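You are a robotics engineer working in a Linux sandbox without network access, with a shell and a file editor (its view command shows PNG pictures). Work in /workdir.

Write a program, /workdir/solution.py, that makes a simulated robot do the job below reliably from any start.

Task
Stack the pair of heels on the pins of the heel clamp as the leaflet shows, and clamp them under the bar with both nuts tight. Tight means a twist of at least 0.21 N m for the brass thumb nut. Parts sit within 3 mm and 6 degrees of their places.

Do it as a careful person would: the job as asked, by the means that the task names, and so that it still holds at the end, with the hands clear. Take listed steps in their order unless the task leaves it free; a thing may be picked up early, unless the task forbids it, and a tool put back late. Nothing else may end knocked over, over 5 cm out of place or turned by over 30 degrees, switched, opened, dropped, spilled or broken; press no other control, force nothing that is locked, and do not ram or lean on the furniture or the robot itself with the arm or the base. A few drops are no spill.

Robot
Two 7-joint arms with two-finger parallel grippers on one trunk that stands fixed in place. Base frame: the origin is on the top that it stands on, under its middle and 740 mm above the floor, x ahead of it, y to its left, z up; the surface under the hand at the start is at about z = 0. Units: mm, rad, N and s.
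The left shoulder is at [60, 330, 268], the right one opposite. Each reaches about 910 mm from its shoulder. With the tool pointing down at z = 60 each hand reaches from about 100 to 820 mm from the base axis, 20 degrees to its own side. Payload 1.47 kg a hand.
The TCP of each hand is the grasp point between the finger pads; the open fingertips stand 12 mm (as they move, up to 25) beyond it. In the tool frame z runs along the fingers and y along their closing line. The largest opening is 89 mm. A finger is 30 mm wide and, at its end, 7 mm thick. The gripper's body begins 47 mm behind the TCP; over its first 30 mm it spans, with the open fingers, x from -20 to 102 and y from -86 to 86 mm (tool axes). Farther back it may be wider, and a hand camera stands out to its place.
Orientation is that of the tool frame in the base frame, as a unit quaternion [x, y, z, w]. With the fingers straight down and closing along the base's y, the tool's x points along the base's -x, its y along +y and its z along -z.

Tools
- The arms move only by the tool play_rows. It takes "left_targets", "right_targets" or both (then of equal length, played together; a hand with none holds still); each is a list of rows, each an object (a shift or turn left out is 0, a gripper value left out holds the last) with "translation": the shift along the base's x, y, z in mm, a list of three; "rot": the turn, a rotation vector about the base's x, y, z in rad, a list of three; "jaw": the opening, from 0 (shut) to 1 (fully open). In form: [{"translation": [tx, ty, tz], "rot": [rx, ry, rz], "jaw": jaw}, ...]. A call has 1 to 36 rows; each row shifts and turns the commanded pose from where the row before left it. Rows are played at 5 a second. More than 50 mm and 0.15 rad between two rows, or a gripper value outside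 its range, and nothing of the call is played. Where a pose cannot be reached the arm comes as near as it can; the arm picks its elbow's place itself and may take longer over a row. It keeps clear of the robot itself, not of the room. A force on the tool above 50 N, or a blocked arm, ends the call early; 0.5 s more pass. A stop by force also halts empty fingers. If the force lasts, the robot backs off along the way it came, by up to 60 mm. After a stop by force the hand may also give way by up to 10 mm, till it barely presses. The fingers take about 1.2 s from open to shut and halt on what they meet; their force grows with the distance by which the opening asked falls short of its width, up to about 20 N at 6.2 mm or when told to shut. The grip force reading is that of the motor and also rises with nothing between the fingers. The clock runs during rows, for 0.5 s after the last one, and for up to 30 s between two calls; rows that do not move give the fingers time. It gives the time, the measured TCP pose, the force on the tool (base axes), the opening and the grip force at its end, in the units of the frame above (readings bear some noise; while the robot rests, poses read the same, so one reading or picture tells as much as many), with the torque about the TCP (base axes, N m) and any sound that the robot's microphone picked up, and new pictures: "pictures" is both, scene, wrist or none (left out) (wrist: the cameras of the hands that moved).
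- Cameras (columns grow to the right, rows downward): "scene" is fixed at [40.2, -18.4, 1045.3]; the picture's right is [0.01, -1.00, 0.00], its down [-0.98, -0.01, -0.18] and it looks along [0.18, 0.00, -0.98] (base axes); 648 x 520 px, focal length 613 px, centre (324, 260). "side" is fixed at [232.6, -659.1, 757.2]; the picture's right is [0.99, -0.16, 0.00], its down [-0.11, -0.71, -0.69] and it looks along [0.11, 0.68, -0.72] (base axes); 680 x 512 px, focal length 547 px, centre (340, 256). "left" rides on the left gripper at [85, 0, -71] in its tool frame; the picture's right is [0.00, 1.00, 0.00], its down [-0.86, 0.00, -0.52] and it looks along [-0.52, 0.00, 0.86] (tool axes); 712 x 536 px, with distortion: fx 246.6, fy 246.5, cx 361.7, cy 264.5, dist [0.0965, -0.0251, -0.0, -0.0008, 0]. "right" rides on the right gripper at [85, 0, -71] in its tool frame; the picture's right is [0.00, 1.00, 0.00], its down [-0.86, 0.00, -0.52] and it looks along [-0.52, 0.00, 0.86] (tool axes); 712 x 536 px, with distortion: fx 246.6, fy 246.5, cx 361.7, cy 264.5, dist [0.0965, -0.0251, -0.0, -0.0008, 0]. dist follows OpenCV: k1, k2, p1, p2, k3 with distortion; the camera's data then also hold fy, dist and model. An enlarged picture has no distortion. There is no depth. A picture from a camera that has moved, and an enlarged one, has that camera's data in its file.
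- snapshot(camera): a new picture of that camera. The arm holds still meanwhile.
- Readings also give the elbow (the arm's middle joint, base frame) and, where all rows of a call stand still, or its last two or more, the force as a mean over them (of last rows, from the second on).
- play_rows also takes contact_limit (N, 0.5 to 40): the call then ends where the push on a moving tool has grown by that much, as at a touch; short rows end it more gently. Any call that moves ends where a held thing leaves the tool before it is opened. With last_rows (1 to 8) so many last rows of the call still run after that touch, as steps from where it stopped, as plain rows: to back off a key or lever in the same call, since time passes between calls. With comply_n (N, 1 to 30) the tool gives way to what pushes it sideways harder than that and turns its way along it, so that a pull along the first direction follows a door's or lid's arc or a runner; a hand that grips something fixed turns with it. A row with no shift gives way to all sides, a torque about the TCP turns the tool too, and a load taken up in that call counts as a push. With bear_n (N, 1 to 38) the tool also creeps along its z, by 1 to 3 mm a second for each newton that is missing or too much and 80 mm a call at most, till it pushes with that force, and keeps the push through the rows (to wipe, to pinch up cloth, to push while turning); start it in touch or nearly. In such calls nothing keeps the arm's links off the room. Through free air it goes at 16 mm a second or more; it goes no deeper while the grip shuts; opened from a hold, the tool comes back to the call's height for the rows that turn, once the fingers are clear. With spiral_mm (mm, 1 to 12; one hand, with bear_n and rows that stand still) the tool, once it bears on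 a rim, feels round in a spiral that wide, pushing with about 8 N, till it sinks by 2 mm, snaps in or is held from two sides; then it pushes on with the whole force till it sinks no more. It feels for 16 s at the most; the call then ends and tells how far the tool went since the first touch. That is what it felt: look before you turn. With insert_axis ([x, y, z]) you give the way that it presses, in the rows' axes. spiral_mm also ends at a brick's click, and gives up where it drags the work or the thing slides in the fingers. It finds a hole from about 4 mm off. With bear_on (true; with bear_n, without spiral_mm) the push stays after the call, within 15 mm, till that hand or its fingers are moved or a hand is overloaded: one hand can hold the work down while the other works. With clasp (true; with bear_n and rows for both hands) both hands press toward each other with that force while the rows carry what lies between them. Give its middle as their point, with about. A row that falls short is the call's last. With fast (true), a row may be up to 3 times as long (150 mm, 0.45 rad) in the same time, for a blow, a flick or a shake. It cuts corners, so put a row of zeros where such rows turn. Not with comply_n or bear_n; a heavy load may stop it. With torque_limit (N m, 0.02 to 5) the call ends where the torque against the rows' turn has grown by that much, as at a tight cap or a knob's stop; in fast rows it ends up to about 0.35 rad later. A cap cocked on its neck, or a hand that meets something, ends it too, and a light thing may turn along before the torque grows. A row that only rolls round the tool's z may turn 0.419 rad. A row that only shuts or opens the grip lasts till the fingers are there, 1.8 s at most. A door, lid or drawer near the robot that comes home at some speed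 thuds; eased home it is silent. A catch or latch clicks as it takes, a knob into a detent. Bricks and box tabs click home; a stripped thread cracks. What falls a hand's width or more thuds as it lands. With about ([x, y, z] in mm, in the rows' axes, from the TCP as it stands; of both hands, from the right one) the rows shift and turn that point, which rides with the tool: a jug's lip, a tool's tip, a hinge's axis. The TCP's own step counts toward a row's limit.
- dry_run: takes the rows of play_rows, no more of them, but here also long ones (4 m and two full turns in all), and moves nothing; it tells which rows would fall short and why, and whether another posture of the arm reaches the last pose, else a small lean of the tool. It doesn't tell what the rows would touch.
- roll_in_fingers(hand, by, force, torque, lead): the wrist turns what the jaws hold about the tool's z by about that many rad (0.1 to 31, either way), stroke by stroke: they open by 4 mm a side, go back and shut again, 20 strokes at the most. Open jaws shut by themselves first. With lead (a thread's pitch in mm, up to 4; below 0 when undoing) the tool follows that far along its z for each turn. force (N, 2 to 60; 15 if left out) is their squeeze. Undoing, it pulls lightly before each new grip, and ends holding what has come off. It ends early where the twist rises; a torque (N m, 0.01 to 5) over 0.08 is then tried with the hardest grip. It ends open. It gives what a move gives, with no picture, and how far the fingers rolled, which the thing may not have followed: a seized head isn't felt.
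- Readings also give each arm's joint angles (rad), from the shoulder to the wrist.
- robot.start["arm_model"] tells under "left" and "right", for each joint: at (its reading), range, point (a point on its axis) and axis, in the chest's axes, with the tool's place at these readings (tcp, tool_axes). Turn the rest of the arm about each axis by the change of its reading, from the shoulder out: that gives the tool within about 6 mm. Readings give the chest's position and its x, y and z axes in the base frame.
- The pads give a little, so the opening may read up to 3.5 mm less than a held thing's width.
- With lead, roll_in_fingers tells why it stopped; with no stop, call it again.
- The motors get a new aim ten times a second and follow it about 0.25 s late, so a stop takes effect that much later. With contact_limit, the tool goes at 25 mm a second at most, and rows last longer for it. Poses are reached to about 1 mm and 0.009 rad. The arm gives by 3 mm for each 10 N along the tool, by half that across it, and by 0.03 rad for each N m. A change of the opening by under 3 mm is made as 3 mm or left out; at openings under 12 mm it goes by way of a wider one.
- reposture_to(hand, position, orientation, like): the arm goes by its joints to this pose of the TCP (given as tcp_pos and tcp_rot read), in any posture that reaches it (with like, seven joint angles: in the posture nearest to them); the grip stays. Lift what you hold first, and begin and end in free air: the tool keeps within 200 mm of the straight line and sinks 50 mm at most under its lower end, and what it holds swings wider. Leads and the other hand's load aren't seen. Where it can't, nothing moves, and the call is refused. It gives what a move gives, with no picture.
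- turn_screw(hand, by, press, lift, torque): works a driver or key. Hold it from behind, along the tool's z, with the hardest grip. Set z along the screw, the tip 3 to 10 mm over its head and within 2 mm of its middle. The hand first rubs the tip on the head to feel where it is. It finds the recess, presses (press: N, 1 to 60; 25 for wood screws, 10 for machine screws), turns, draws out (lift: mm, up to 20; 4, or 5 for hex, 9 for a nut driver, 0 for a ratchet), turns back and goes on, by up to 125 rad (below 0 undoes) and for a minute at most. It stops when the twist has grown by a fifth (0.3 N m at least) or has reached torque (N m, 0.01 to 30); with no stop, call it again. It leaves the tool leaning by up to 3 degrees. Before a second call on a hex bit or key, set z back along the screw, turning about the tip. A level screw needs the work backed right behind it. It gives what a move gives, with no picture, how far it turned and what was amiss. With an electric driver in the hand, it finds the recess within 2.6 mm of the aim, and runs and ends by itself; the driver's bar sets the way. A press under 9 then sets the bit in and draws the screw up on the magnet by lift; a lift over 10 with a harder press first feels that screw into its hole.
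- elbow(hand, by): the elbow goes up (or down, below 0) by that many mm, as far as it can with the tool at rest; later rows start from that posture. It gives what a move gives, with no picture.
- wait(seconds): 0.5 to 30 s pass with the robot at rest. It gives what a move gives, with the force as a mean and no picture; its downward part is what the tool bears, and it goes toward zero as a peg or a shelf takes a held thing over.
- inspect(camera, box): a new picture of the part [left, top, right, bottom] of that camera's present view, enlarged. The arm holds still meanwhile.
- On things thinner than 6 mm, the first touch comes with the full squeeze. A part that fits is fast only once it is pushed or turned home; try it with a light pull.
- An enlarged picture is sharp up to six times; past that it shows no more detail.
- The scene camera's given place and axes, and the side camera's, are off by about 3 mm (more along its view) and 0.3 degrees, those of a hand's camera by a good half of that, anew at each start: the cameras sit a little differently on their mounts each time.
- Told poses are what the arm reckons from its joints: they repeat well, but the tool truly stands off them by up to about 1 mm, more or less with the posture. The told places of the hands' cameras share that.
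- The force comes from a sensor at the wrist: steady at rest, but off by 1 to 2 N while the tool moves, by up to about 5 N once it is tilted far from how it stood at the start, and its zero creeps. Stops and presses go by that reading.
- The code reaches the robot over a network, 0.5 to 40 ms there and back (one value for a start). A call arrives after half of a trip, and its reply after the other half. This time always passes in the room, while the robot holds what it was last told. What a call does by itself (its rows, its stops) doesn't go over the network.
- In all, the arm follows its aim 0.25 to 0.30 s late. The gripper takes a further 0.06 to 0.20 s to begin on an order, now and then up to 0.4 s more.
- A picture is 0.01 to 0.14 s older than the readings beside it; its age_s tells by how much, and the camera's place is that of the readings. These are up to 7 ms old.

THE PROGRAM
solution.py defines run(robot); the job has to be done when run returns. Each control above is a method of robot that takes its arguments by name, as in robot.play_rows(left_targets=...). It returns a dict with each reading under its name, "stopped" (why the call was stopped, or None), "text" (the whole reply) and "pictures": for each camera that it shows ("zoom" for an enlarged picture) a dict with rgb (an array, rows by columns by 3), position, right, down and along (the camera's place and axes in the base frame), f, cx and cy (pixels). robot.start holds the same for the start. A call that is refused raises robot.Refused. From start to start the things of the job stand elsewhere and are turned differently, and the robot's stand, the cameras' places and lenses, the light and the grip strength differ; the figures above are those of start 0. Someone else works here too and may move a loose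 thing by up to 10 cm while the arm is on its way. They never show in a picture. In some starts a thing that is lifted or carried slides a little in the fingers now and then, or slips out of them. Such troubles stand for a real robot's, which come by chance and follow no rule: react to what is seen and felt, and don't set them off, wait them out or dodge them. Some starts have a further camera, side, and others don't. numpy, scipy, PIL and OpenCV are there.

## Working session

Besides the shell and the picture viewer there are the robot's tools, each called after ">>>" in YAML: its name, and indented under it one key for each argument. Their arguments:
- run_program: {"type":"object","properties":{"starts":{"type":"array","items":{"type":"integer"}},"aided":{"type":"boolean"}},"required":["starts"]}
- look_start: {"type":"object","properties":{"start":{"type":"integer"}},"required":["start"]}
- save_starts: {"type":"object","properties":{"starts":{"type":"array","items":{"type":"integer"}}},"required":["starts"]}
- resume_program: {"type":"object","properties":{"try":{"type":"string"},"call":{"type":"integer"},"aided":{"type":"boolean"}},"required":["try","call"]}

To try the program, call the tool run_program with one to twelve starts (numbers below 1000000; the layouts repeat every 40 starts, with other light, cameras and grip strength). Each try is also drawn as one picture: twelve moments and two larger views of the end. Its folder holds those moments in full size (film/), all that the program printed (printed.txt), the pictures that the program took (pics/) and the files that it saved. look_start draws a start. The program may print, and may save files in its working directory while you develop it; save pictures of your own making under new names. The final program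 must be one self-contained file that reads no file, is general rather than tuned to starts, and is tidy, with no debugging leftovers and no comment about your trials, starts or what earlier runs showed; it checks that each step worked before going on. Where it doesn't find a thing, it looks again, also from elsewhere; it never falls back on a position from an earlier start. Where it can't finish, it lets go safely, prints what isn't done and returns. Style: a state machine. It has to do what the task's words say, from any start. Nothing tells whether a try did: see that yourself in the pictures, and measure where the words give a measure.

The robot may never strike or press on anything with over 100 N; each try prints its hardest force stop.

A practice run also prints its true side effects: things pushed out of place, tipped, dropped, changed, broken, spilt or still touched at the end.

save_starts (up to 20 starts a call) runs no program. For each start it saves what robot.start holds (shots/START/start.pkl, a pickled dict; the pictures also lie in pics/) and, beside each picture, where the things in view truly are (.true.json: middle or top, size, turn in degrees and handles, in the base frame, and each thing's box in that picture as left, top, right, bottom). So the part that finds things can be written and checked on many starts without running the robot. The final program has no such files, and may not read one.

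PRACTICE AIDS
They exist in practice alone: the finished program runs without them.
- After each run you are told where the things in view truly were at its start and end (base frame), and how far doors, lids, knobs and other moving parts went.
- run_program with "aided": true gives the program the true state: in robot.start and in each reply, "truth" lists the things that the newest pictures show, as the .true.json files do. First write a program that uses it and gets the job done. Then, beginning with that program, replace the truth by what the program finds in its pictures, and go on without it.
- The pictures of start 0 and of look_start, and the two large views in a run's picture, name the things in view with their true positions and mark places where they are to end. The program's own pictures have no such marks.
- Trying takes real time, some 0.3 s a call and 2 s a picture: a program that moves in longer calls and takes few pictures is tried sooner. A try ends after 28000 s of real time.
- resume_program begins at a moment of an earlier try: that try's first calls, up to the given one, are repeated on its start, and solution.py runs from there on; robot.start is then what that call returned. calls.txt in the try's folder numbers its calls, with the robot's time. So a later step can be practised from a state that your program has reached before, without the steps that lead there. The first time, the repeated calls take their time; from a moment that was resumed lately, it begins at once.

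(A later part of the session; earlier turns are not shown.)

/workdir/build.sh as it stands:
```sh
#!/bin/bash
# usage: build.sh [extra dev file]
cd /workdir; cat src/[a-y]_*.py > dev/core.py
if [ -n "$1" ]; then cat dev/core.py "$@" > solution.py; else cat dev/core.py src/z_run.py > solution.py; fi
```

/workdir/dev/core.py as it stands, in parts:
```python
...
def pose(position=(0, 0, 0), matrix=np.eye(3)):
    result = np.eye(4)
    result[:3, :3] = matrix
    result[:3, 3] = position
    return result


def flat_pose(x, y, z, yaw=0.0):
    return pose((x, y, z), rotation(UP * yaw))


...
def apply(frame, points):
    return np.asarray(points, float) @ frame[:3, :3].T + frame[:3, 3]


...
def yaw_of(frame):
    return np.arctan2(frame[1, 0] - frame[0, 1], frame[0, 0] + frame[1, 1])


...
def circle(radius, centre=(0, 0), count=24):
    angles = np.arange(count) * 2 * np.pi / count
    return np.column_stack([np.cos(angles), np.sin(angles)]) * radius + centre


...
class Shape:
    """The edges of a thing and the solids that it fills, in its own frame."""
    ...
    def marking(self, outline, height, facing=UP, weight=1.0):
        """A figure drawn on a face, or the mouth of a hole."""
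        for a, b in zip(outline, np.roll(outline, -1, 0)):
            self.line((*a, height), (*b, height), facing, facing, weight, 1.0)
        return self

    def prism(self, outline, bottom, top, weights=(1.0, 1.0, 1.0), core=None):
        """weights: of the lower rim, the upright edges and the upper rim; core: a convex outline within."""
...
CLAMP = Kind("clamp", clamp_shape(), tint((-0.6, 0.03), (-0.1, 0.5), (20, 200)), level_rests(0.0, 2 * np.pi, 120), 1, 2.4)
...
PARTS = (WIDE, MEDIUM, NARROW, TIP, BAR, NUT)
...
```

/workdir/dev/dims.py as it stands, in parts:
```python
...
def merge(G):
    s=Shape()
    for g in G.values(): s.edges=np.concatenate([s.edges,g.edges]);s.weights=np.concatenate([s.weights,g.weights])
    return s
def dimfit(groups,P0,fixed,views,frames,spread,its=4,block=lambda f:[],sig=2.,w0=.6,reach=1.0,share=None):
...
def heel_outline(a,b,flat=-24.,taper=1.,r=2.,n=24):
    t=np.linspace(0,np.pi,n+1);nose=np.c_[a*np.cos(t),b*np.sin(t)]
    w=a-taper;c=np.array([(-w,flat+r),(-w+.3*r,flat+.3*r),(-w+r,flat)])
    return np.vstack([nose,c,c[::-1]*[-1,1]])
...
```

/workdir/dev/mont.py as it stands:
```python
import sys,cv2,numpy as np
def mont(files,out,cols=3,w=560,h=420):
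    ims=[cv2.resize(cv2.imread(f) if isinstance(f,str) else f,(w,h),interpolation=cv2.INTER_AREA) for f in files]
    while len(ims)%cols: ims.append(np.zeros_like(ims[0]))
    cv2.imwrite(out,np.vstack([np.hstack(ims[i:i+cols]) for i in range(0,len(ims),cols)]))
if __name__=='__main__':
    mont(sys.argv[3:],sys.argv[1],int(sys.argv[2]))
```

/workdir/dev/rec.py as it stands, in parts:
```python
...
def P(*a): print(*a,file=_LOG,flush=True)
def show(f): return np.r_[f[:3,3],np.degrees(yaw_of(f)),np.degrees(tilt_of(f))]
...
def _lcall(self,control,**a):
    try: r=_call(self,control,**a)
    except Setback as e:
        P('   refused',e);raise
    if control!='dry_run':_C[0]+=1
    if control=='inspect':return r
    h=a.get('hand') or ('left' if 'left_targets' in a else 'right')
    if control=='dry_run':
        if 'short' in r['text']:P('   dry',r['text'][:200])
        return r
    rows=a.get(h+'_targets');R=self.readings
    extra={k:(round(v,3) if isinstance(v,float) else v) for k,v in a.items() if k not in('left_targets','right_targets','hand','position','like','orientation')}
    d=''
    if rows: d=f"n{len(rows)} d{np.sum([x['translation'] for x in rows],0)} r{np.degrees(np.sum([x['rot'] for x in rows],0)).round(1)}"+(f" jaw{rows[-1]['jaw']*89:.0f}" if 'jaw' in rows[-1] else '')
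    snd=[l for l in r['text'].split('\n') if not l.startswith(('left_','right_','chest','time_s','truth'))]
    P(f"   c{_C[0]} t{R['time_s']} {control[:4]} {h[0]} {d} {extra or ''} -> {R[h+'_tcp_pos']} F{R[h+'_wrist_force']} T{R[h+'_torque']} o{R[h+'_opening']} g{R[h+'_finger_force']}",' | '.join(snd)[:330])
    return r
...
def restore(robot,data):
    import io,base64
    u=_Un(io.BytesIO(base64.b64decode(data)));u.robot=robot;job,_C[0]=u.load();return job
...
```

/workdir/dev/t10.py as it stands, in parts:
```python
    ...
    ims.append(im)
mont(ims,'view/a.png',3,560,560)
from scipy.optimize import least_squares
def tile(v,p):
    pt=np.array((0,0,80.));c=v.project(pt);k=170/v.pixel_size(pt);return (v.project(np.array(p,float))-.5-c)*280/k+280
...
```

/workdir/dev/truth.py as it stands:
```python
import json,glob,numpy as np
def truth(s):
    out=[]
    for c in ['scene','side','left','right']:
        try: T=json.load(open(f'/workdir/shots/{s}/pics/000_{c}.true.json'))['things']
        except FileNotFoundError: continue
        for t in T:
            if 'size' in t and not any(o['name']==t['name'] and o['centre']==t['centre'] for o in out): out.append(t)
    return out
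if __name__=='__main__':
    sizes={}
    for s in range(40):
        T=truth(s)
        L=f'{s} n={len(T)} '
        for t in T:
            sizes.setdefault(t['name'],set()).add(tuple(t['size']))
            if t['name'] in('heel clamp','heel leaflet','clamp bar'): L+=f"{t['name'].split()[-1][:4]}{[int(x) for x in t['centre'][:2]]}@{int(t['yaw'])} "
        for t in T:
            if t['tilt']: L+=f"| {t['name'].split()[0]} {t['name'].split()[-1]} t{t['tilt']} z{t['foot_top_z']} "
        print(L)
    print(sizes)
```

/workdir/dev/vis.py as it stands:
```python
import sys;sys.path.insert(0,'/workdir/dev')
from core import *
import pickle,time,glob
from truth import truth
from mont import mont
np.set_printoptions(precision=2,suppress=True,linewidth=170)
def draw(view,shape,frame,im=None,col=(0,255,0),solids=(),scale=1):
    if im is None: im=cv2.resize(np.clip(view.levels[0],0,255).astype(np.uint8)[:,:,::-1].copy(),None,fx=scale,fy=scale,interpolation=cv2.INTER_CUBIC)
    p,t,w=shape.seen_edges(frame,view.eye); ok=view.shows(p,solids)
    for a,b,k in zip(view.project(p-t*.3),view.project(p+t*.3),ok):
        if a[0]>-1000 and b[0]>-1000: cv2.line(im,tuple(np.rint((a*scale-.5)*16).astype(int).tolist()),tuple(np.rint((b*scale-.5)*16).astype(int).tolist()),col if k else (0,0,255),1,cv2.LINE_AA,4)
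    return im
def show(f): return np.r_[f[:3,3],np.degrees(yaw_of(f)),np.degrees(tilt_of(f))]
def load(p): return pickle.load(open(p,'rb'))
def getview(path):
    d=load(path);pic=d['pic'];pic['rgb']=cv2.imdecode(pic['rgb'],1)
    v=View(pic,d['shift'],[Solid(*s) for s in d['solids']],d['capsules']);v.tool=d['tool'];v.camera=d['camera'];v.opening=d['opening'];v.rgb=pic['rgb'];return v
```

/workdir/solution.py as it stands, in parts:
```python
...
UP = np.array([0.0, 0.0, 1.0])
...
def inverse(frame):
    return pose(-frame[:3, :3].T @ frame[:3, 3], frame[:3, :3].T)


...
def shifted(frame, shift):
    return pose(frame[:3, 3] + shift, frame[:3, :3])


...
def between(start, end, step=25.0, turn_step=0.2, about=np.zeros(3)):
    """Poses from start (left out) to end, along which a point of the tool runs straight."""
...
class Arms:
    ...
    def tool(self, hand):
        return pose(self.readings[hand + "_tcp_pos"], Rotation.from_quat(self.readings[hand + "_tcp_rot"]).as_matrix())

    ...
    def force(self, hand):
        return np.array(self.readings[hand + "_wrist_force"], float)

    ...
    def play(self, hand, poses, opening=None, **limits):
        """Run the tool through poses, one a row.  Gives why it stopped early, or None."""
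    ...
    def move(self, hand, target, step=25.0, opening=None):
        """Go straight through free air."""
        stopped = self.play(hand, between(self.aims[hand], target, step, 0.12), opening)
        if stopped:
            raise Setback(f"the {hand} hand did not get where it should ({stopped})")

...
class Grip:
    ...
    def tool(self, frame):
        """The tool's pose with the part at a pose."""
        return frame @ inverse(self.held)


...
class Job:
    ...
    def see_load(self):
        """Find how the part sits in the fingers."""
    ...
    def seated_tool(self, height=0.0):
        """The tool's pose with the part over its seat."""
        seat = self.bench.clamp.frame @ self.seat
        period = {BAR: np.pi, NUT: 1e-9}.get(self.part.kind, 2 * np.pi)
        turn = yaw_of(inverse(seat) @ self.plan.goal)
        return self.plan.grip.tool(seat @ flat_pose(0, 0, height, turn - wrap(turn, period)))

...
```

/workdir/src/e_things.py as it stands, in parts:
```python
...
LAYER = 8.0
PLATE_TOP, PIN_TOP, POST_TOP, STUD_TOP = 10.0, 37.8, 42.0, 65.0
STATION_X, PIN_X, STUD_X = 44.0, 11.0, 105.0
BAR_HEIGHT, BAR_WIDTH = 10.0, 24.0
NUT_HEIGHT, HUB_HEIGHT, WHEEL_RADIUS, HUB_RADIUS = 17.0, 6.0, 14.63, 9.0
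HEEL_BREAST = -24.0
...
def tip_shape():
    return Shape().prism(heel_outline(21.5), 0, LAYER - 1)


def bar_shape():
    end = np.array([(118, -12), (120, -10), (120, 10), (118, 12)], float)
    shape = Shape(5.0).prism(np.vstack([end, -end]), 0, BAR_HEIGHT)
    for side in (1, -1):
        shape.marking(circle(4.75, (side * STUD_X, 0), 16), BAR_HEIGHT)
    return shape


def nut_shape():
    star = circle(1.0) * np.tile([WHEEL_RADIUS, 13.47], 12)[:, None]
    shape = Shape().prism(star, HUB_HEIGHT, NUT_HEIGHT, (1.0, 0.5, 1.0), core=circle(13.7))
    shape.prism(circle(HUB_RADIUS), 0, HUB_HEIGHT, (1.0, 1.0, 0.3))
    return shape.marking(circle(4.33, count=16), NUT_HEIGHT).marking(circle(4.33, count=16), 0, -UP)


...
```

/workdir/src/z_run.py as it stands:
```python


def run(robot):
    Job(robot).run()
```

```bash
cd /workdir && cat runs/010_start24/log.txt | cut -c1-260; tail -12 runs/010_start26/log.txt | cut -c1-260; tail -3 runs/010_start24/calls.txt
```

```text
== prepare c0 t0.0 cpu1 None 
   fit fingers v[5] [355.5  294.45 353.66 159.35 179.95] sup0.92 seen1.00 moved[-0.9  -0.85  2.46] 0.09
   fit fingers v[6] [378.77 -97.61 317.91  50.95 179.87] sup0.89 seen1.00 moved[-1.33 -2.21 -1.29] 0.17
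== survey c2 t0.0 cpu4 None 
   c3 t7.0 repo l   -> [367.8, 345.4, 474.3] F[0.0, -0.1, -0.4] T[0.0, 0.03, -0.03] o88.7 g0.1 
   c4 t10.8 repo r   -> [320.3, -280.0, 299.6] F[0.2, 0.4, 0.2] T[-0.06, 0.04, -0.01] o88.7 g0.2 
   fit board v[8] [ 288.31 -242.85    0.94   -0.23    0.15] sup0.47 seen1.00 moved[ 0.42 -0.01  0.25] 0.1
   fit board v[9] [321.26 -59.95   0.27  -0.27   0.06] sup0.46 seen1.00 moved[ 0.15 -0.02  0.25] 0.1
   fit board v[10] [ 404.4  -399.51    0.43   14.31    0.09] sup0.47 seen0.74 moved[3.08 0.78 0.15] 0.1
   fit board v[11] [ 292.01 -226.95   -1.33   -0.22    0.21] sup0.80 seen1.00 moved[ 0.19  0.14 -0.3 ] 0.2
   fit rubber tip v[12] [ 153.44 -102.33    9.58 -143.28    0.78] sup0.97 seen1.00 moved[ 2.33 -1.39  2.9 ] 0.9
   fit rubber tip v[13] [ 264.52 -207.69   16.15 -161.34    1.79] sup0.93 seen1.00 moved[ 2.47 -1.12  5.48] 3.5
   fit bar v[14] [ 381.29 -299.42    7.4    14.31    1.04] sup0.95 seen0.96 moved[ 0.2  -0.12  0.02] 1.1
   fit thumb nut v[15] [ 400.76 -192.84   17.8    -0.45    0.25] sup0.85 seen1.00 moved[ 0.47 -5.16 10.82] 7.5
   fit thumb nut v[16] [ 192.45 -254.32   17.27    8.26    1.38] sup0.78 seen1.00 moved[ 5.11 -0.6   8.05] 0.1
   fit thumb nut v[17] [ 376.84 -455.66   23.09   18.58  101.71] sup0.33 seen0.91 moved[-16.85  -1.22   4.71] 179.0
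   c16 t26.8 repo r   -> [319.2, 11.1, 299.9] F[0.1, 0.4, -0.2] T[-0.05, 0.01, -0.01] o88.7 g0.1 
   fit clamp v[19] [295.47  59.46   3.57 172.95   0.32] sup0.84 seen0.93 moved[0.34 0.12 0.38] 0.3
   fit board v[20] [274.45 262.38  -1.29   3.02   0.18] sup0.72 seen1.00 moved[ 0.32  0.29 -0.9 ] 0.2
   fit wide lift v[21] [173.78 186.28   8.62  34.32   0.28] sup0.94 seen1.00 moved[ 2.36 -1.15  2.41] 1.0
   fit wide lift v[22] [ 394.14 -174.35    6.17 -179.31    4.04] sup0.39 seen1.00 moved[0.65 0.57 1.48] 1.4
   fit medium lift v[23] [363.13 220.01   8.33 -92.05   0.26] sup0.94 seen1.00 moved[ 0.37 -0.28  0.22] 0.2
   fit narrow lift v[24] [292.19 200.39   8.41 -97.99   0.22] sup0.96 seen1.00 moved[ 0.81 -0.7   1.07] 0.4
   fit thumb nut v[25] [ 400.19 -184.83   17.46   -0.22    0.96] sup0.91 seen1.00 moved[0.41 5.78 9.54] 1.2
   c25 t39.9 repo r   -> [367.7, -345.5, 474.9] F[0.4, 0.1, 0.3] T[-0.02, 0.03, -0.01] o88.7 g0.1 
   c26 t41.9 repo l   -> [320.3, 300.0, 299.4] F[0.0, 0.2, 0.0] T[-0.04, 0.0, -0.02] o88.7 g0.1 
   fit wide lift v[27] [380.1  324.31   8.17  52.24   1.71] sup0.97 seen0.94 moved[-0.01  0.09  0.19] 0.7
   fit medium lift v[28] [264.72 293.67   8.1   96.68   0.31] sup0.94 seen1.00 moved[0.72 0.02 1.35] 0.9
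   fit narrow lift v[29] [171.22 300.48   8.28  -8.73   0.17] sup0.91 seen1.00 moved[1.35 0.07 1.71] 0.3
== choose c30 t41.9 cpu33 None 
== examine c30 t41.9 cpu34 wide lift right grip0.0 cost1.1 goal[251.85  64.85  13.81 172.95   0.32]
   c31 t48.7 repo l   -> [368.3, 345.8, 474.9] F[-0.3, 0.4, -0.5] T[-0.04, -0.01, 0.0] o88.7 g0.0 
   c32 t50.4 repo r   -> [407.7, -56.9, 307.5] F[0.0, 0.3, 0.5] T[-0.02, -0.05, -0.01] o88.7 g0.0 
   c33 t52.2 repo r   -> [171.6, 189.3, 131.6] F[0.4, 0.1, 0.6] T[0.0, 0.06, 0.0] o88.7 g0.0 
   c34 t53.4 play r n1 d[0. 0. 0.] r[0. 0. 0.] jaw69  -> [172.7, 188.9, 131.6] F[0.3, 0.0, 0.1] T[-0.01, 0.04, 0.0] o68.8 g0.1 right joints allow a turn about the tool's z of: [2.443, -4.363]
   fit wide lift v[30] [172.94 185.77   8.32  34.33   0.23] sup0.92 seen1.00 moved[-0.84 -0.51 -0.3 ] 0.2
   c36 t54.8 play r n3 d[ -0.42  -0.51 -61.98] r[-0.  -0.1  0. ]  -> [172.1, 188.5, 70.5] F[0.3, 0.2, 0.2] T[-0.02, 0.04, 0.0] o68.8 g0.0 right joints allow a turn about the tool's z of: [2.793, -4.538]
   fit wide lift v[30, 31] [173.02 185.6    8.2   34.38   0.23] sup0.68 seen1.00 moved[ 0.08 -0.17 -0.12] 0.3
== grasp c37 t54.8 cpu36 wide lift 
   c38 t57.3 play r n1 d[ -0.16  -0.12 -16.14] r[-0.1 -0.2  0.1]  -> [171.7, 188.3, 54.2] F[0.2, 0.0, 0.0] T[-0.01, 0.02, 0.0] o68.8 g0.1 right joints allow a turn about the tool's z of: [2.793, -4.538]
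   c39 t59.7 play r n9 d[  0.01  -0.09 -22.  ] r[-0. -0.  0.] {'contact_limit': 5.0} -> [171.8, 188.5, 31.9] F[0.2, 0.3, 0.2] T[-0.05, 0.02, 0.0] o68.8 g0.1 right joints allow a turn about the tool's z of: [2.793, -4.538]
   c40 t61.6 play r n1 d[0. 0. 0.] r[0. 0. 0.] jaw0  -> [171.8, 188.6, 32.2] F[0.1, 0.2, 0.3] T[-0.04, 0.01, 0.0] o54.7 g27.4 right joints allow a turn about the tool's z of: [2.793, -4.538]
   c41 t63.6 play r n7 d[ 0.   0.  81.3] r[0. 0. 0.]  -> [171.7, 188.3, 113.5] F[0.4, 0.2, -0.2] T[-0.04, 0.06, 0.0] o54.7 g27.5 right joints allow a turn about the tool's z of: [2.443, -4.363]
== carry c41 t63.6 cpu36 wide lift 
   c42 t67.3 repo r   -> [251.0, 61.3, 115.6] F[0.0, -0.1, -0.2] T[0.0, 0.0, 0.01] o54.7 g27.3 
== align c42 t67.3 cpu36 wide lift 
   fit wide lift v[32] [252.04  64.33  91.55 172.31   0.61] sup0.87 seen0.85 moved[ 0.78 -0.41 -0.75] 0.4
   fit assembly v[33] [295.45  57.28   4.74 172.92   0.16] sup0.79 seen0.50 moved[-0.01 -2.18  1.17] 0.16
   c45 t68.9 play r n3 d[ -0.25  -1.83 -43.92] r[ 0.4 -0.3  0.6]  -> [251.2, 59.5, 71.2] F[-0.1, 0.1, -0.1] T[-0.02, -0.01, 0.01] o54.7 g27.7 right joints allow a turn about the tool's z of: [5.061, -1.222]
   fit wide lift v[34] [252.43  62.8   47.32 173.04   0.29] sup0.89 seen0.85 moved[ 0.12 -0.03  0.13] 0.2
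   fit assembly v[35] [295.85  57.52   4.43 172.91   0.01] sup0.85 seen0.57 moved[ 0.4   0.23 -0.31] 0.15
== insert c47 t68.9 cpu37 wide lift 
   c48 t70.1 play r n1 d[ 0.1   0.24 -3.56] r[ 0.1 -0.2 -0. ]  -> [251.4, 59.8, 67.7] F[0.3, 0.1, -0.4] T[-0.02, 0.05, 0.0] o54.7 g27.3 right joints allow a turn about the tool's z of: [5.061, -1.222]
   c49 t73.9 play r n16 d[ -0.    0.  -30.8] r[-0.  0.  0.] {'contact_limit': 6.0} -> [250.9, 59.8, 38.6] F[0.1, -0.5, 2.7] T[-0.04, 0.09, 0.01] o54.7 g27.2 right joints allow a turn about the tool's z of: [5.585, -1.222]
   c50 t75.0 play r n1 d[0. 0. 0.] r[0. 0. 0.] jaw63  -> [250.6, 59.8, 37.6] F[0.1, -0.1, 0.2] T[0.01, 0.01, 0.01] o62.9 g0.0 right joints allow a turn about the tool's z of: [5.585, -1.222]
   c51 t77.0 play r n7 d[ 0.    0.   73.08] r[0. 0. 0.]  -> [251.4, 59.4, 111.2] F[0.1, 0.0, 0.2] T[-0.02, 0.01, 0.0] o62.9 g0.0 right joints allow a turn about the tool's z of: [4.887, -1.047]
== check c51 t77.0 cpu37 wide lift 
   fit wide lift v[36] [252.45  62.86  13.77 172.95   0.29] sup0.81 seen1.00 moved[ 0.26 -0.09 -0.66] 0.3
== choose c52 t77.0 cpu37 wide lift 
== examine c52 t77.0 cpu37 wide lift left grip0.0 cost1.2 goal[339.51  52.08  14.43 172.91   0.01]
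   c53 t79.0 repo r   -> [267.8, -42.5, 168.7] F[0.2, 0.2, 0.0] T[-0.06, -0.01, -0.03] o62.9 g0.1 
   c54 t81.9 repo r   -> [367.3, -345.2, 474.4] F[0.0, 0.2, 0.1] T[-0.03, -0.01, 0.0] o62.9 g0.1 
   c55 t83.6 repo l   -> [331.1, 267.0, 299.1] F[-0.1, 0.0, -0.6] T[0.0, 0.05, -0.03] o88.7 g0.0 
   c56 t85.6 repo l   -> [379.5, 323.9, 131.2] F[-0.5, 0.1, -0.2] T[-0.02, -0.07, -0.03] o88.7 g0.0 
   c57 t86.7 play l n1 d[0. 0. 0.] r[0. 0. 0.] jaw69  -> [379.7, 324.0, 131.1] F[-0.2, 0.3, -0.2] T[-0.05, -0.04, -0.03] o68.8 g0.1 left joints allow a turn about the tool's z of: [4.887, -2.967]
   fit wide lift v[37] [380.83 325.03   8.34  52.34   0.12] sup0.94 seen1.00 moved[0.74 0.72 0.17] 1.7
   c59 t88.1 play l n3 d[ -1.36   3.36 -61.56] r[-1.4 -1.2  0.4]  -> [378.2, 327.2, 70.3] F[-0.3, 0.1, -0.2] T[-0.01, -0.04, -0.01] o68.8 g0.0 left joints allow a turn about the tool's z of: [4.712, -2.269]
   fit wide lift v[37, 38] [380.83 324.95   8.18  52.3    0.07] sup0.89 seen1.00 moved[-0.   -0.08 -0.17] 0.1
== grasp c60 t88.1 cpu40 wide lift 
   c61 t90.7 play l n1 d[ -0.03  -0.13 -16.17] r[ 0. -0. -0.]  -> [378.8, 326.9, 53.4] F[-0.2, 0.2, -0.1] T[-0.05, -0.03, -0.02] o68.8 g0.0 left joints allow a turn about the tool's z of: [4.014, -2.269]
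   c62 t93.1 play l n9 d[ -0.02  -0.02 -22.  ] r[ 0. -0.  0.] {'contact_limit': 5.0} -> [378.4, 327.2, 32.5] F[-0.2, 0.2, -0.1] T[-0.04, -0.02, -0.01] o68.8 g0.2 left joints allow a turn about the tool's z of: [4.014, -2.094]
   c63 t95.0 play l n1 d[0. 0. 0.] r[0. 0. 0.] jaw0  -> [378.4, 327.1, 32.6] F[-0.1, 0.3, 0.2] T[-0.04, 0.0, -0.01] o54.7 g27.9 left joints allow a turn about the tool's z of: [4.014, -2.094]
   c64 t96.9 play l n7 d[ 0.   0.  80.7] r[0. 0. 0.]  -> [377.9, 327.0, 112.8] F[-0.2, 0.2, -0.4] T[-0.03, -0.02, -0.02] o54.7 g27.8 left joints allow a turn about the tool's z of: [4.712, -2.967]
== carry c64 t96.9 cpu40 wide lift 
   c65 t98.6 repo r   -> [367.6, -345.3, 474.5] F[0.2, 0.3, 0.1] T[-0.04, 0.01, 0.0] o62.9 g0.0 
   c66 t101.6 repo l   -> [412.8, 182.4, 204.3] F[-0.1, 0.2, -0.3] T[-0.04, -0.02, -0.02] o54.7 g27.7 
   c67 t104.3 repo l   -> [338.4, 48.4, 115.6] F[-0.2, 0.2, -0.2] T[-0.04, -0.02, -0.01] o54.7 g27.4 
== align c67 t104.3 cpu40 wide lift 
   fit wide lift v[39] [340.01  51.97  90.99 172.68   0.12] sup0.90 seen0.86 moved[ 1.17  0.05 -1.33] 0.1
   fit assembly v[40] [295.82  58.21   4.48 173.13   0.03] sup0.74 seen0.57 moved[-0.03  0.7   0.05] 0.23
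   c70 t105.8 play l n3 d[ -0.49   1.   -43.72] r[-0.1 -0.1  0.5]  -> [338.5, 49.5, 71.1] F[-0.2, 0.2, -0.1] T[-0.05, -0.02, -0.02] o54.7 g27.5 left joints allow a turn about the tool's z of: [0.524, -5.411]
   fit wide lift v[41] [339.85  52.74  46.41 173.32   0.31] sup0.85 seen0.86 moved[-0.37 -0.28 -0.08] 0.1
   fit assembly v[42] [295.96  58.38   3.97 173.08   0.01] sup0.82 seen0.50 moved[ 0.14  0.17 -0.51] 0.06
== insert c72 t105.8 cpu41 wide lift 
   c73 t106.9 play l n1 d[ 0.47  0.37 -3.41] r[ 0.1 -0.  -0. ]  -> [338.8, 50.2, 68.0] F[-0.1, 0.4, -0.3] T[-0.07, -0.02, -0.01] o54.7 g27.3 left joints allow a turn about the tool's z of: [0.524, -5.411]
   c74 t108.3 play l n16 d[  0.01   0.   -30.8 ] r[ 0.  0. -0.] {'contact_limit': 6.0} -> [338.5, 49.8, 64.6] F[-0.9, 0.5, -0.4] T[-0.08, -0.03, -0.02] o54.7 g27.2 left joints allow a turn about the tool's z of: [0.524, -5.411] | stopped in row 4 (left hand): 
!! Setback stuck
   fit wide lift v[31] [288.62  34.16  13.93  13.11   0.17] sup0.82 seen1.00 moved[0.32 0.37 0.04] 0.1
== choose c47 t79.5 cpu37 wide lift 
== examine c47 t79.5 cpu38 wide lift left grip0.0 cost1.7 goal[202.57  13.92  13.95  13.05   0.14]
   c48 t82.0 repo r   -> [294.9, -67.3, 168.6] F[0.0, -0.1, -0.2] T[-0.01, 0.02, 0.06] o62.8 g0.1 
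   c49 t84.0 repo r   -> [367.6, -345.5, 475.1] F[-0.1, -0.1, 0.1] T[0.03, 0.04, 0.01] o62.8 g0.1 
   c50 t85.8 repo l   -> [347.6, 346.8, 295.6] F[-0.2, -0.4, 0.0] T[0.05, -0.01, -0.04] o88.8 g0.0 
   c51 t89.5 repo l   -> [392.9, 280.9, 131.5] F[0.2, -0.3, -0.1] T[0.05, 0.03, 0.0] o88.8 g0.1 
   c52 t90.7 play l n1 d[0. 0. 0.] r[0. 0. 0.] jaw69  -> [392.5, 279.9, 131.2] F[0.1, -0.3, 0.0] T[0.04, 0.02, 0.0] o68.8 g0.1 left joints allow a turn about the tool's z of: [0.873, -6.283]
   fit wide lift v[32] [ 391.79  283.3     8.31 -178.82    0.17] sup0.90 seen1.00 moved[-0.61 -0.64 -0.01] 0.3
   c54 t92.1 play l n3 d[ -1.19  -1.2  -61.9 ] r[-0.  -0.   0.2]  -> [391.7, 279.6, 69.7] F[0.2, -0.3, 0.2] T[0.04, 0.03, 0.0] o68.8 g0.1 left joints allow a turn about the tool's z of: [0.175, -6.109]
   fit wide lift v[32, 33] [ 391.84  283.3     8.2  -178.83    0.17] sup0.48 seen1.00 moved[ 0.05 -0.   -0.11] 0.1
!! Setback not found
72 106.0 s inspect
73 106.9 s play_rows
74 108.3 s play_rows
```

```bash
cd /workdir && cat > dev/sf.py <<'EOF'
from vis import *
# usage: sf.py run cols n1 n2 ...   draws the logged fit on each view
run=sys.argv[1];F=load(f'runs/{run}/fits.pkl');K={k.name:k for k in (CLAMP,*PARTS)};K['assembly']=CLAMP;ims=[]
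for n in sys.argv[3:]:
    v=getview(f'runs/{run}/v{int(n):03d}.pkl');im=v.rgb[:,:,::-1].copy()
    for name,ns,g,f,s in F:
        if ns[-1]==int(n) and name in K and not n.startswith('0'): draw(v,K[name].shape,f,im)
    cv2.putText(im,n,(5,25),0,.9,(255,255,0),2);ims.append(im)
c=int(sys.argv[2]);w=min(712,1800//c);mont(ims,'view/a.png',c,w,w*3//4)
EOF
grep "c74" runs/010_start24/log.txt | cut -c200-; python3 dev/sf.py 010_start24 3 012 013 015 016 31 32 33 35 36
```

```text
tool's z of: [0.524, -5.411] | stopped in row 4 (left hand): the force on the tool changed by as much as was asked; the commanded pose now lies on the row's line, as far along as the tool got
```

View /workdir/view/a.png

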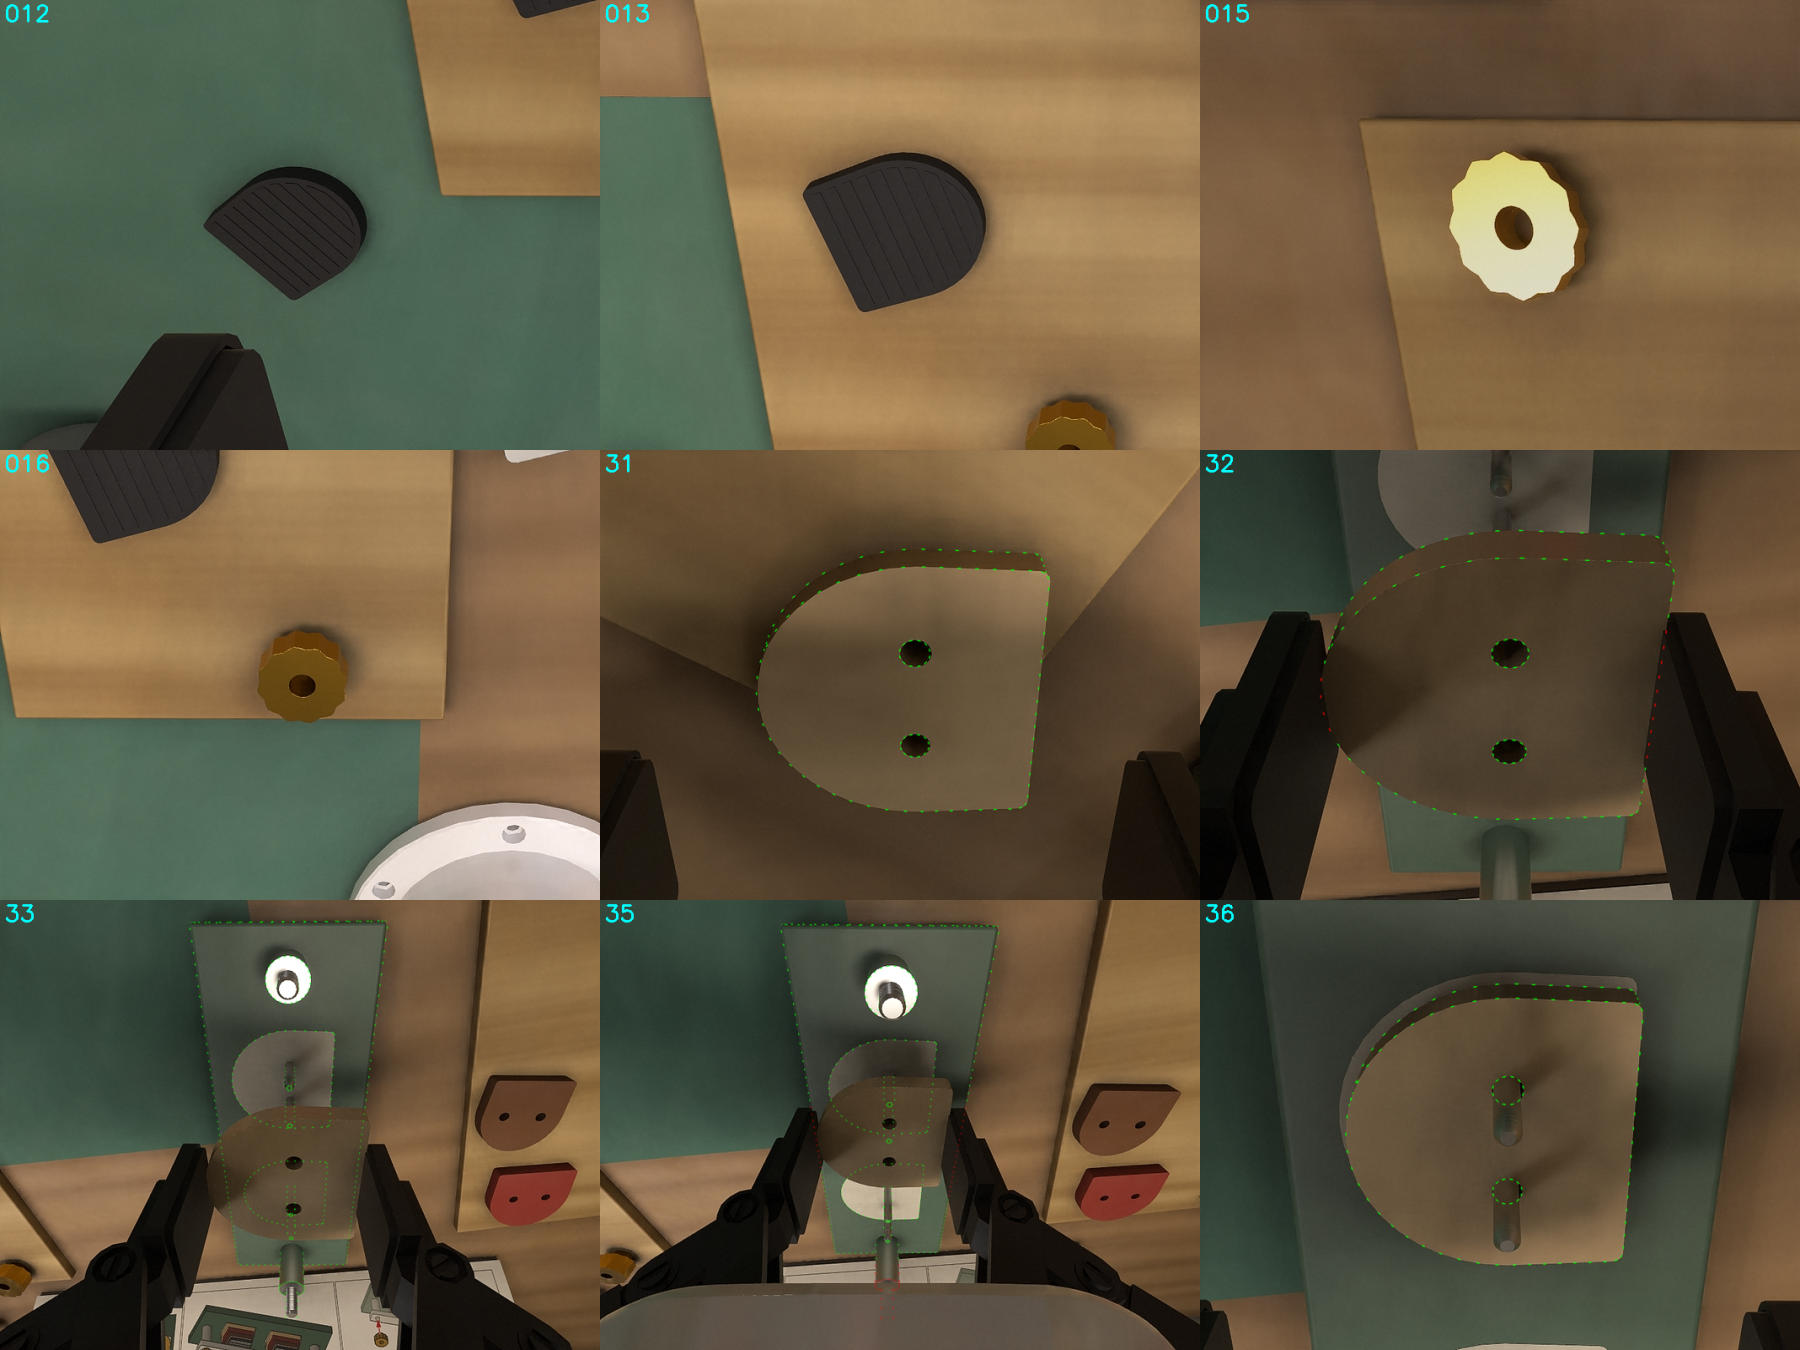

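```bash
cd /workdir && cat > dev/d2.py <<'EOF'
from dims import *
import dims
K={k.name:k for k in (CLAMP,*PARTS)}
def fitsof(run,name): return [(getview(f'runs/{run}/v{ns[-1]:03d}.pkl'),f) for n,ns,g,f,s in load(f'runs/{run}/fits.pkl') if n==name and s>.7]
def toz(v,f,z,mid):
    m=apply(f,mid);t=(z+mid[2]-v.eye[2])/(m[2]-v.eye[2]);m2=v.eye+(m-v.eye)*t
    return flat_pose(*m2,yaw_of(f))@pose(-np.array(mid))
runs=('010_start24','010_start26');ims=[]
L=[x for r in runs for x in fitsof(r,'rubber tip')];V=[v for v,f in L];F=[toz(v,f,.2 if f[0,3]<200 else 8.2,(0,0,4)) for v,f in L]
def groups(p): return {'o':Shape(3.).prism(heel_outline(p['a'],p['b'],p['f'],p['t']),p['z0'],p['h'])}
p,fr=dimfit(groups,dict(a=22,b=24,f=-24,t=.9,h=7.5,z0=0),['z0','f'],V,F,(3,3,.01,.003,.003,.1));ims+=[draw(v,merge(groups(p)),f) for v,f in zip(V,fr)][:2];print([show(f) for f in fr])
L=[x for r in runs for x in fitsof(r,'thumb nut')];V=[v for v,f in L];F=[toz(v,f,8.2,(0,0,12)) for v,f in L]
def groups(p):
    return {'o':Shape(1.5).prism(circle(1,count=24)*np.tile([p['ro'],p['ri']],12)[:,None],p['hub'],p['h']),'h':Shape().marking(circle(p['hr'],count=24),p['h'])}
p,fr=dimfit(groups,dict(ro=15,ri=13.8,hr=4.45,hub=6,h=17),['h'],V,F,(3,3,.01,.003,.003,.1));ims+=[draw(v,merge(groups(p)),f) for v,f in zip(V,fr)][:2];print([show(f) for f in fr])
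L=[x for r in runs for x in fitsof(r,'bar')];V=[v for v,f in L];F=[toz(v,f,8.2,(0,0,5)) for v,f in L]
def groups(p):
    L,W,c=p['L'],p['W'],p['c'];o=np.array([(L-c,-W),(L,c-W),(L,W-c),(L-c,W)])
    return {'o':Shape(4.1).prism(np.vstack([o,-o]),0,p['h']),'h':Shape().marking(circle(p['hr'],(p['hx'],0),16),p['h']).marking(circle(p['hr'],(-p['hx'],0),16),p['h'])}
p,fr=dimfit(groups,dict(L=120,W=12,hx=105,hr=4.75,c=2,h=10),['c'],V,F,(3,3,.01,.003,.003,.1));ims+=[draw(v,merge(groups(p)),f) for v,f in zip(V,fr)][:2];print([show(f) for f in fr])
mont(ims,'view/a.png',3,600,450)
EOF
python3 dev/d2.py
```

```text
Traceback (most recent call last):
  File "/workdir/dev/d2.py", line 11, in <module>
    p,fr=dimfit(groups,dict(a=22,b=24,f=-24,t=.9,h=7.5,z0=0),['z0','f'],V,F,(3,3,.01,.003,.003,.1));ims+=[draw(v,merge(groups(p)),f) for v,f in zip(V,fr)][:2];print([show(f) for f in fr])
         ~~~~~~^^^^^^^^^^^^^^^^^^^^^^^^^^^^^^^^^^^^^^^^^^^^^^^^^^^^^^^^^^^^^^^^^^^^^^^^^^^^^^^^^^^^
  File "/workdir/dev/dims.py", line 19, in dimfit
    q=dict(p);q[k]+=1e-5;Gq=groups(q);dG[k]={n:(Gq[n].edges[:,0]-base[n].edges[:,0])/1e-5 for n in base}
                                                ~~~~~~~~~~~~~~~~^~~~~~~~~~~~~~~~~~~
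ValueError: operands could not be broadcast together with shapes (203,3) (172,3) 
```

View /workdir/view/a.png

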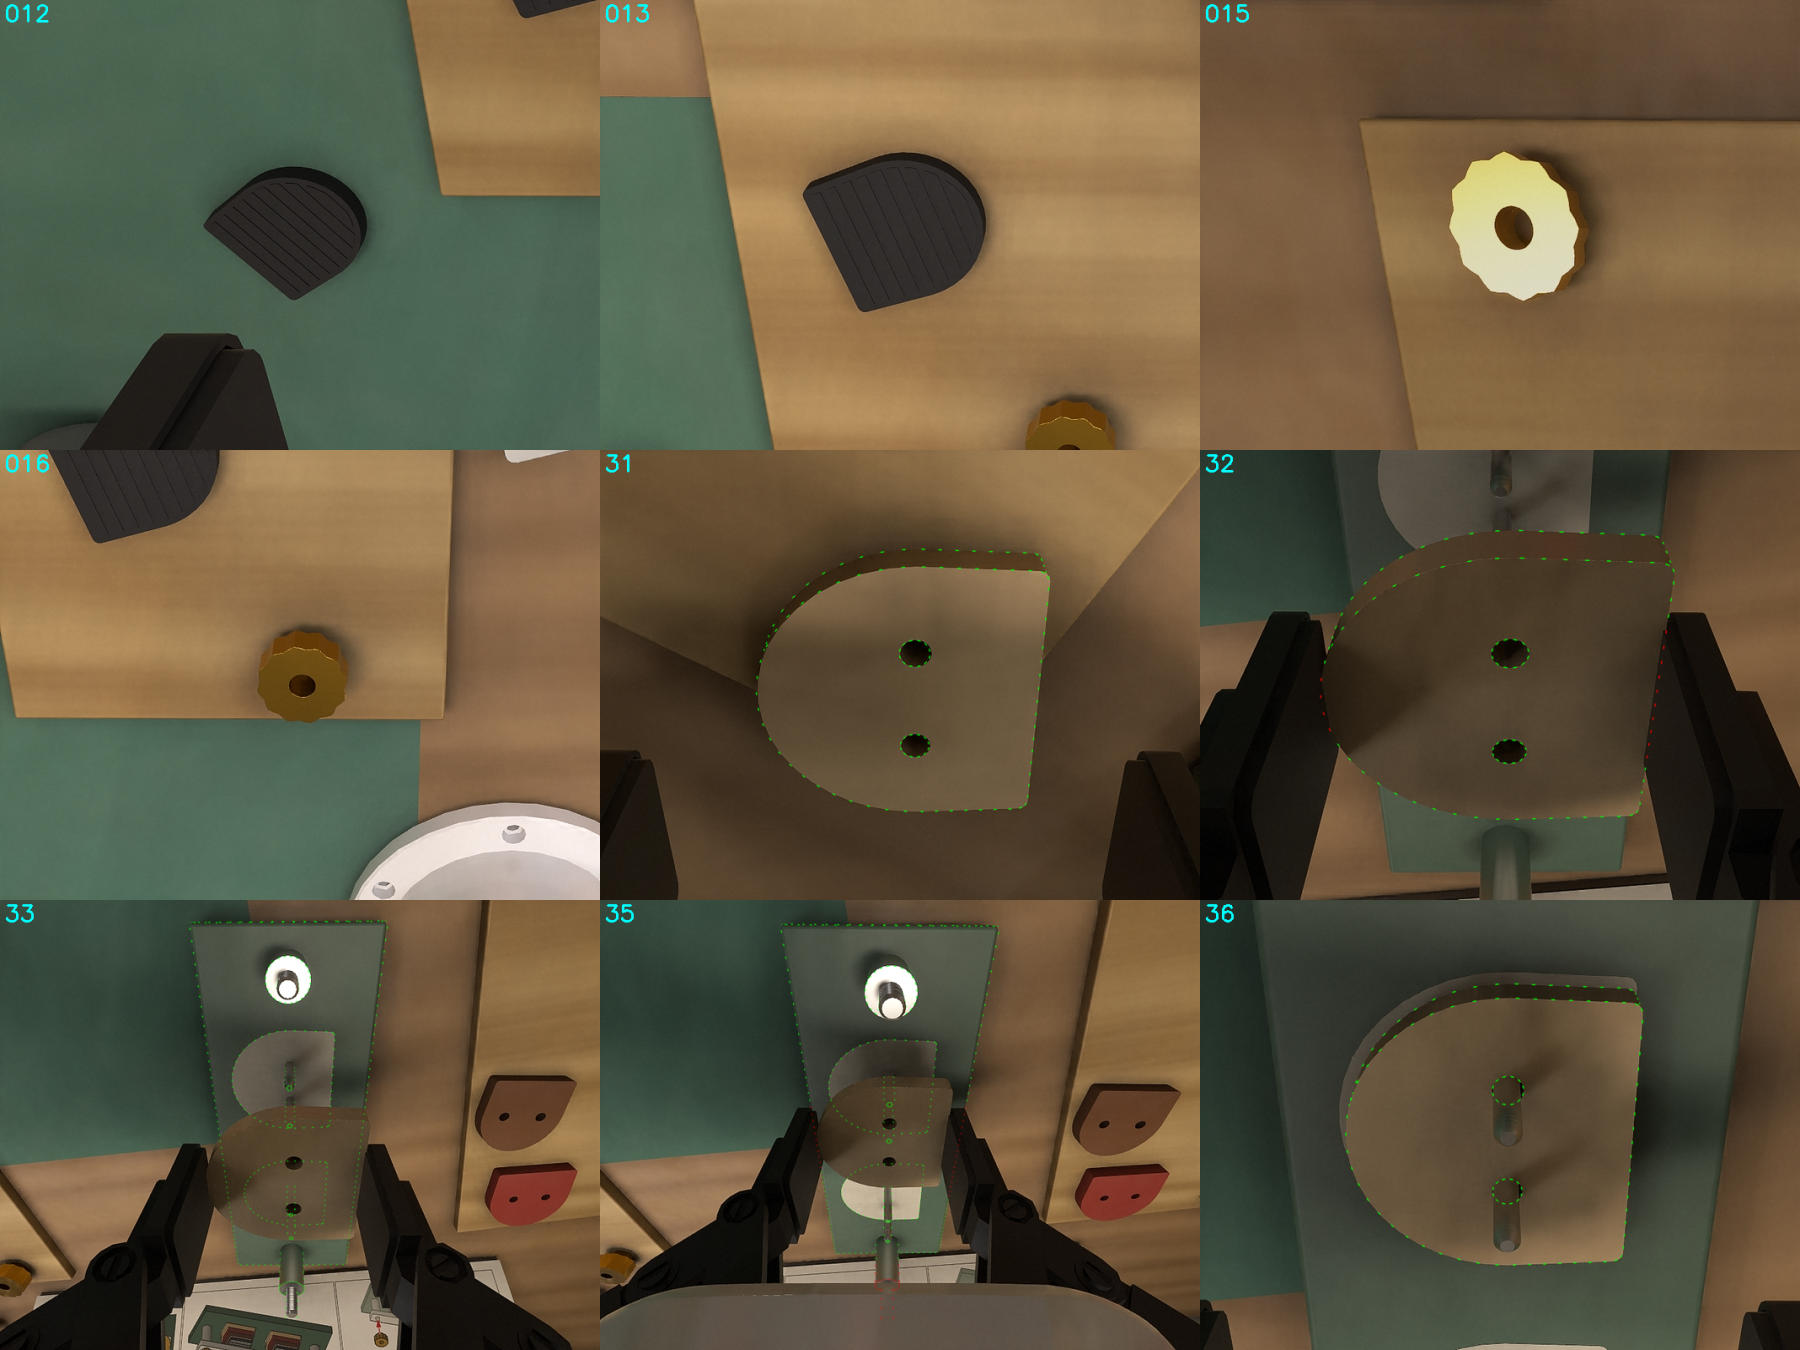

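```bash
cd /workdir && sed -i 's/Shape(3\.)\.prism(heel_outline(p/Shape(3.13).prism(heel_outline(p/' dev/d2.py && python3 dev/d2.py
```

```text
{'a': 22.05, 'b': 24.05, 'f': -24.0, 't': 0.91, 'h': 7.27, 'z0': 0.0} {'o': (332, 0.03)}
[array([ 146.83,  -97.5 ,    0.2 , -143.55,    0.26]), array([ 261.37, -205.75,    8.2 , -161.78,    0.15]), array([ 179.22, -117.31,    0.2 ,   82.71,    0.25]), array([ 261.51, -208.02,    8.2 ,  178.17,    0.17])]
{'ro': 15.01, 'ri': 13.85, 'hr': 4.41, 'hub': 5.97, 'h': 17.0} {'h': (120, 0.017), 'o': (672, 0.041)}
[array([ 400.6 , -190.4 ,    8.2 ,   -0.17,    0.06]), array([ 187.11, -253.65,    8.2 ,    8.37,    0.15]), array([ 400.11, -189.9 ,    8.2 ,   -0.18,    0.15]), array([ 339.92, -210.47,    8.2 ,   34.67,    0.08]), array([ 407.28, -177.77,    8.2 ,   32.47,    0.07])]
{'L': 119.83, 'W': 11.83, 'hx': 104.93, 'hr': 4.91, 'c': 2.0, 'h': 9.89} {'h': (64, 0.038), 'o': (310, 0.02)}
[array([ 381.15, -299.29,    8.2 ,   14.31,    0.02]), array([ 298.88, -296.13,    8.2 ,    4.84,    0.07])]
```

```bash
cd /workdir && python3 - <<'EOF'
def sub(path, old, new):
    s=open(path).read(); assert s.count(old)==1,(path,old,s.count(old)); open(path,'w').write(s.replace(old,new))
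e='src/e_things.py'
sub(e,'10.0, 37.8, 42.0, 65.0','14.0, 41.8, 46.0, 69.0')
sub(e,'17.0, 6.0, 14.63, 9.0','17.0, 6.0, 15.0, 9.0')
sub(e,'heel_outline(21.5), 0, LAYER - 1)','heel_outline(22.0), 0, LAYER - 0.7)')
sub(e,'13.47','13.85');sub(e,'core=circle(13.7)','core=circle(14.0)')
s=open(e).read().replace('circle(4.33','circle(4.4').replace('circle(4.75','circle(4.9').replace('[(118, -12), (120, -10), (120, 10), (118, 12)], float)','[(118, -11.85), (119.85, -10), (119.85, 10), (118, 11.85)])');open(e,'w').write(s)
sub('dev/rec.py',"if not l.startswith(('left_','right_','chest','time_s','truth'))]","if not l.startswith(('left_','right_','chest','time_s','truth')) and 'joints allow' not in l]")
EOF
cat > dev/sub.py <<'EOF'
def sub(path, old, new):
    s=open(path).read(); assert s.count(old)==1,(path,old,s.count(old)); open(path,'w').write(s.replace(old,new))
EOF
cat > dev/resume.py <<'EOF'
# usage: resume.py RUN CALL [script]  -> builds solution.py that restores the Job saved at that call
import sys,glob,base64,subprocess
run,call=sys.argv[1],int(sys.argv[2])
f=sorted(glob.glob(f'/workdir/runs/{run}/s{call:04d}_*.pkl'),key=lambda p:__import__('os').path.getmtime(p))[-1];state=f.split(f's{call:04d}_')[1][:-4]
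body=open(sys.argv[3]).read() if len(sys.argv)>3 else f"def main(job): job.run(job.{state})\n"
open('/tmp/res.py','w').write(f"\n\n{body}\n\ndef run(robot):\n    job=restore(robot,{base64.b64encode(open(f,'rb').read())!r})\n    main(job)\n")
subprocess.run(['/workdir/build.sh','dev/rec.py','/tmp/res.py']);print(f,state)
EOF
cat > dev/p2.py <<'EOF'
def main(job):
    A=job.arms;h='left';job.seat=flat_pose(-44,0,10);T=job.seated_tool(27.8+3)
    P('target',T[:3,3])
    for ax in (0,1):
        for d in (0,-.6,.6,-1.2,1.2,-1.8,1.8):
            S=T@pose(np.eye(3)[ax]*d);A.move(h,shifted(S,UP*1));a=A.tool(h)
            st=A.play(h,between(A.aims[h],shifted(S,-UP*10),1.5),contact_limit=9.)
            e=A.tool(h);P('PROBE',ax,d,'start',apply(inverse(T),a[:3,3]),'end',apply(inverse(T),e[:3,3]),'F',A.force(h)@T[:3,:3],bool(st))
            A.move(h,shifted(S,UP*1))
    A.move(h,T);job.see_load()
EOF
python3 dev/resume.py 010_start24 72 dev/p2.py; ls -la solution.py
```

```text
/workdir/runs/010_start24/s0072_insert.pkl insert
-rw-r--r-- 1 agent agent 1633083 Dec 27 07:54 solution.py
```

>>> resume_program:
  try: "010_start24"
  call: 72

```text
start 24: the program ran to its end; ended at 159 s after 44 calls; force stops 0; side effects: hl wide1 is still touched; picture: runs/011_start24/film.png
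truly, at the start (base frame, mm): heel clamp middle [296.0, 58.0, 32.0], turned 173.0 degrees; wide heel lift middle [171.0, 188.0, 12.0], turned 35.0 degrees; wide heel lift middle [376.0, 328.0, 12.0], turned 52.0 degrees; medium heel lift middle [364.0, 220.0, 12.0], turned -92.0 degrees; medium heel lift middle [261.0, 295.0, 12.0], turned 97.0 degrees; narrow heel lift middle [292.0, 200.0, 12.0], turned -98.0 degrees; narrow heel lift middle [170.0, 303.0, 12.0], turned -9.0 degrees; rubber heel tip middle [147.0, -99.0, 4.0], turned -143.0 degrees; rubber heel tip middle [262.0, -207.0, 12.0], turned -162.0 degrees; clamp bar middle [382.0, -300.0, 13.0], turned 15.0 degrees; brass thumb nut middle [188.0, -255.0, 17.0], turned -111.0 degrees; brass thumb nut middle [401.0, -191.0, 17.0], turned -90.0 degrees; heel leaflet middle [543.0, 10.0, 133.0], turned -90.0 degrees; clamp parts board middle [293.0, -228.0, 4.0], turned -90.0 degrees; lift board middle [274.0, 261.0, 4.0], turned -87.0 degrees
truly, at the end (base frame, mm): heel clamp middle [296.0, 58.0, 32.0], turned 173.0 degrees; wide heel lift middle [252.0, 60.0, 18.0], turned 173.0 degrees; wide heel lift middle [338.0, 50.0, 47.0], turned 173.0 degrees; medium heel lift middle [364.0, 220.0, 12.0], turned -92.0 degrees; medium heel lift middle [261.0, 295.0, 12.0], turned 97.0 degrees; narrow heel lift middle [292.0, 200.0, 12.0], turned -98.0 degrees; narrow heel lift middle [170.0, 303.0, 12.0], turned -9.0 degrees; rubber heel tip middle [147.0, -99.0, 4.0], turned -143.0 degrees; rubber heel tip middle [262.0, -207.0, 12.0], turned -162.0 degrees; clamp bar middle [382.0, -300.0, 13.0], turned 15.0 degrees; brass thumb nut middle [188.0, -255.0, 17.0], turned -111.0 degrees; brass thumb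 nut middle [401.0, -191.0, 17.0], turned -90.0 degrees; heel leaflet middle [543.0, 10.0, 133.0], turned -90.0 degrees; lift board middle [274.0, 261.0, 4.0], turned -87.0 degrees; clamp parts board middle [293.0, -228.0, 4.0], turned -90.0 degrees
```

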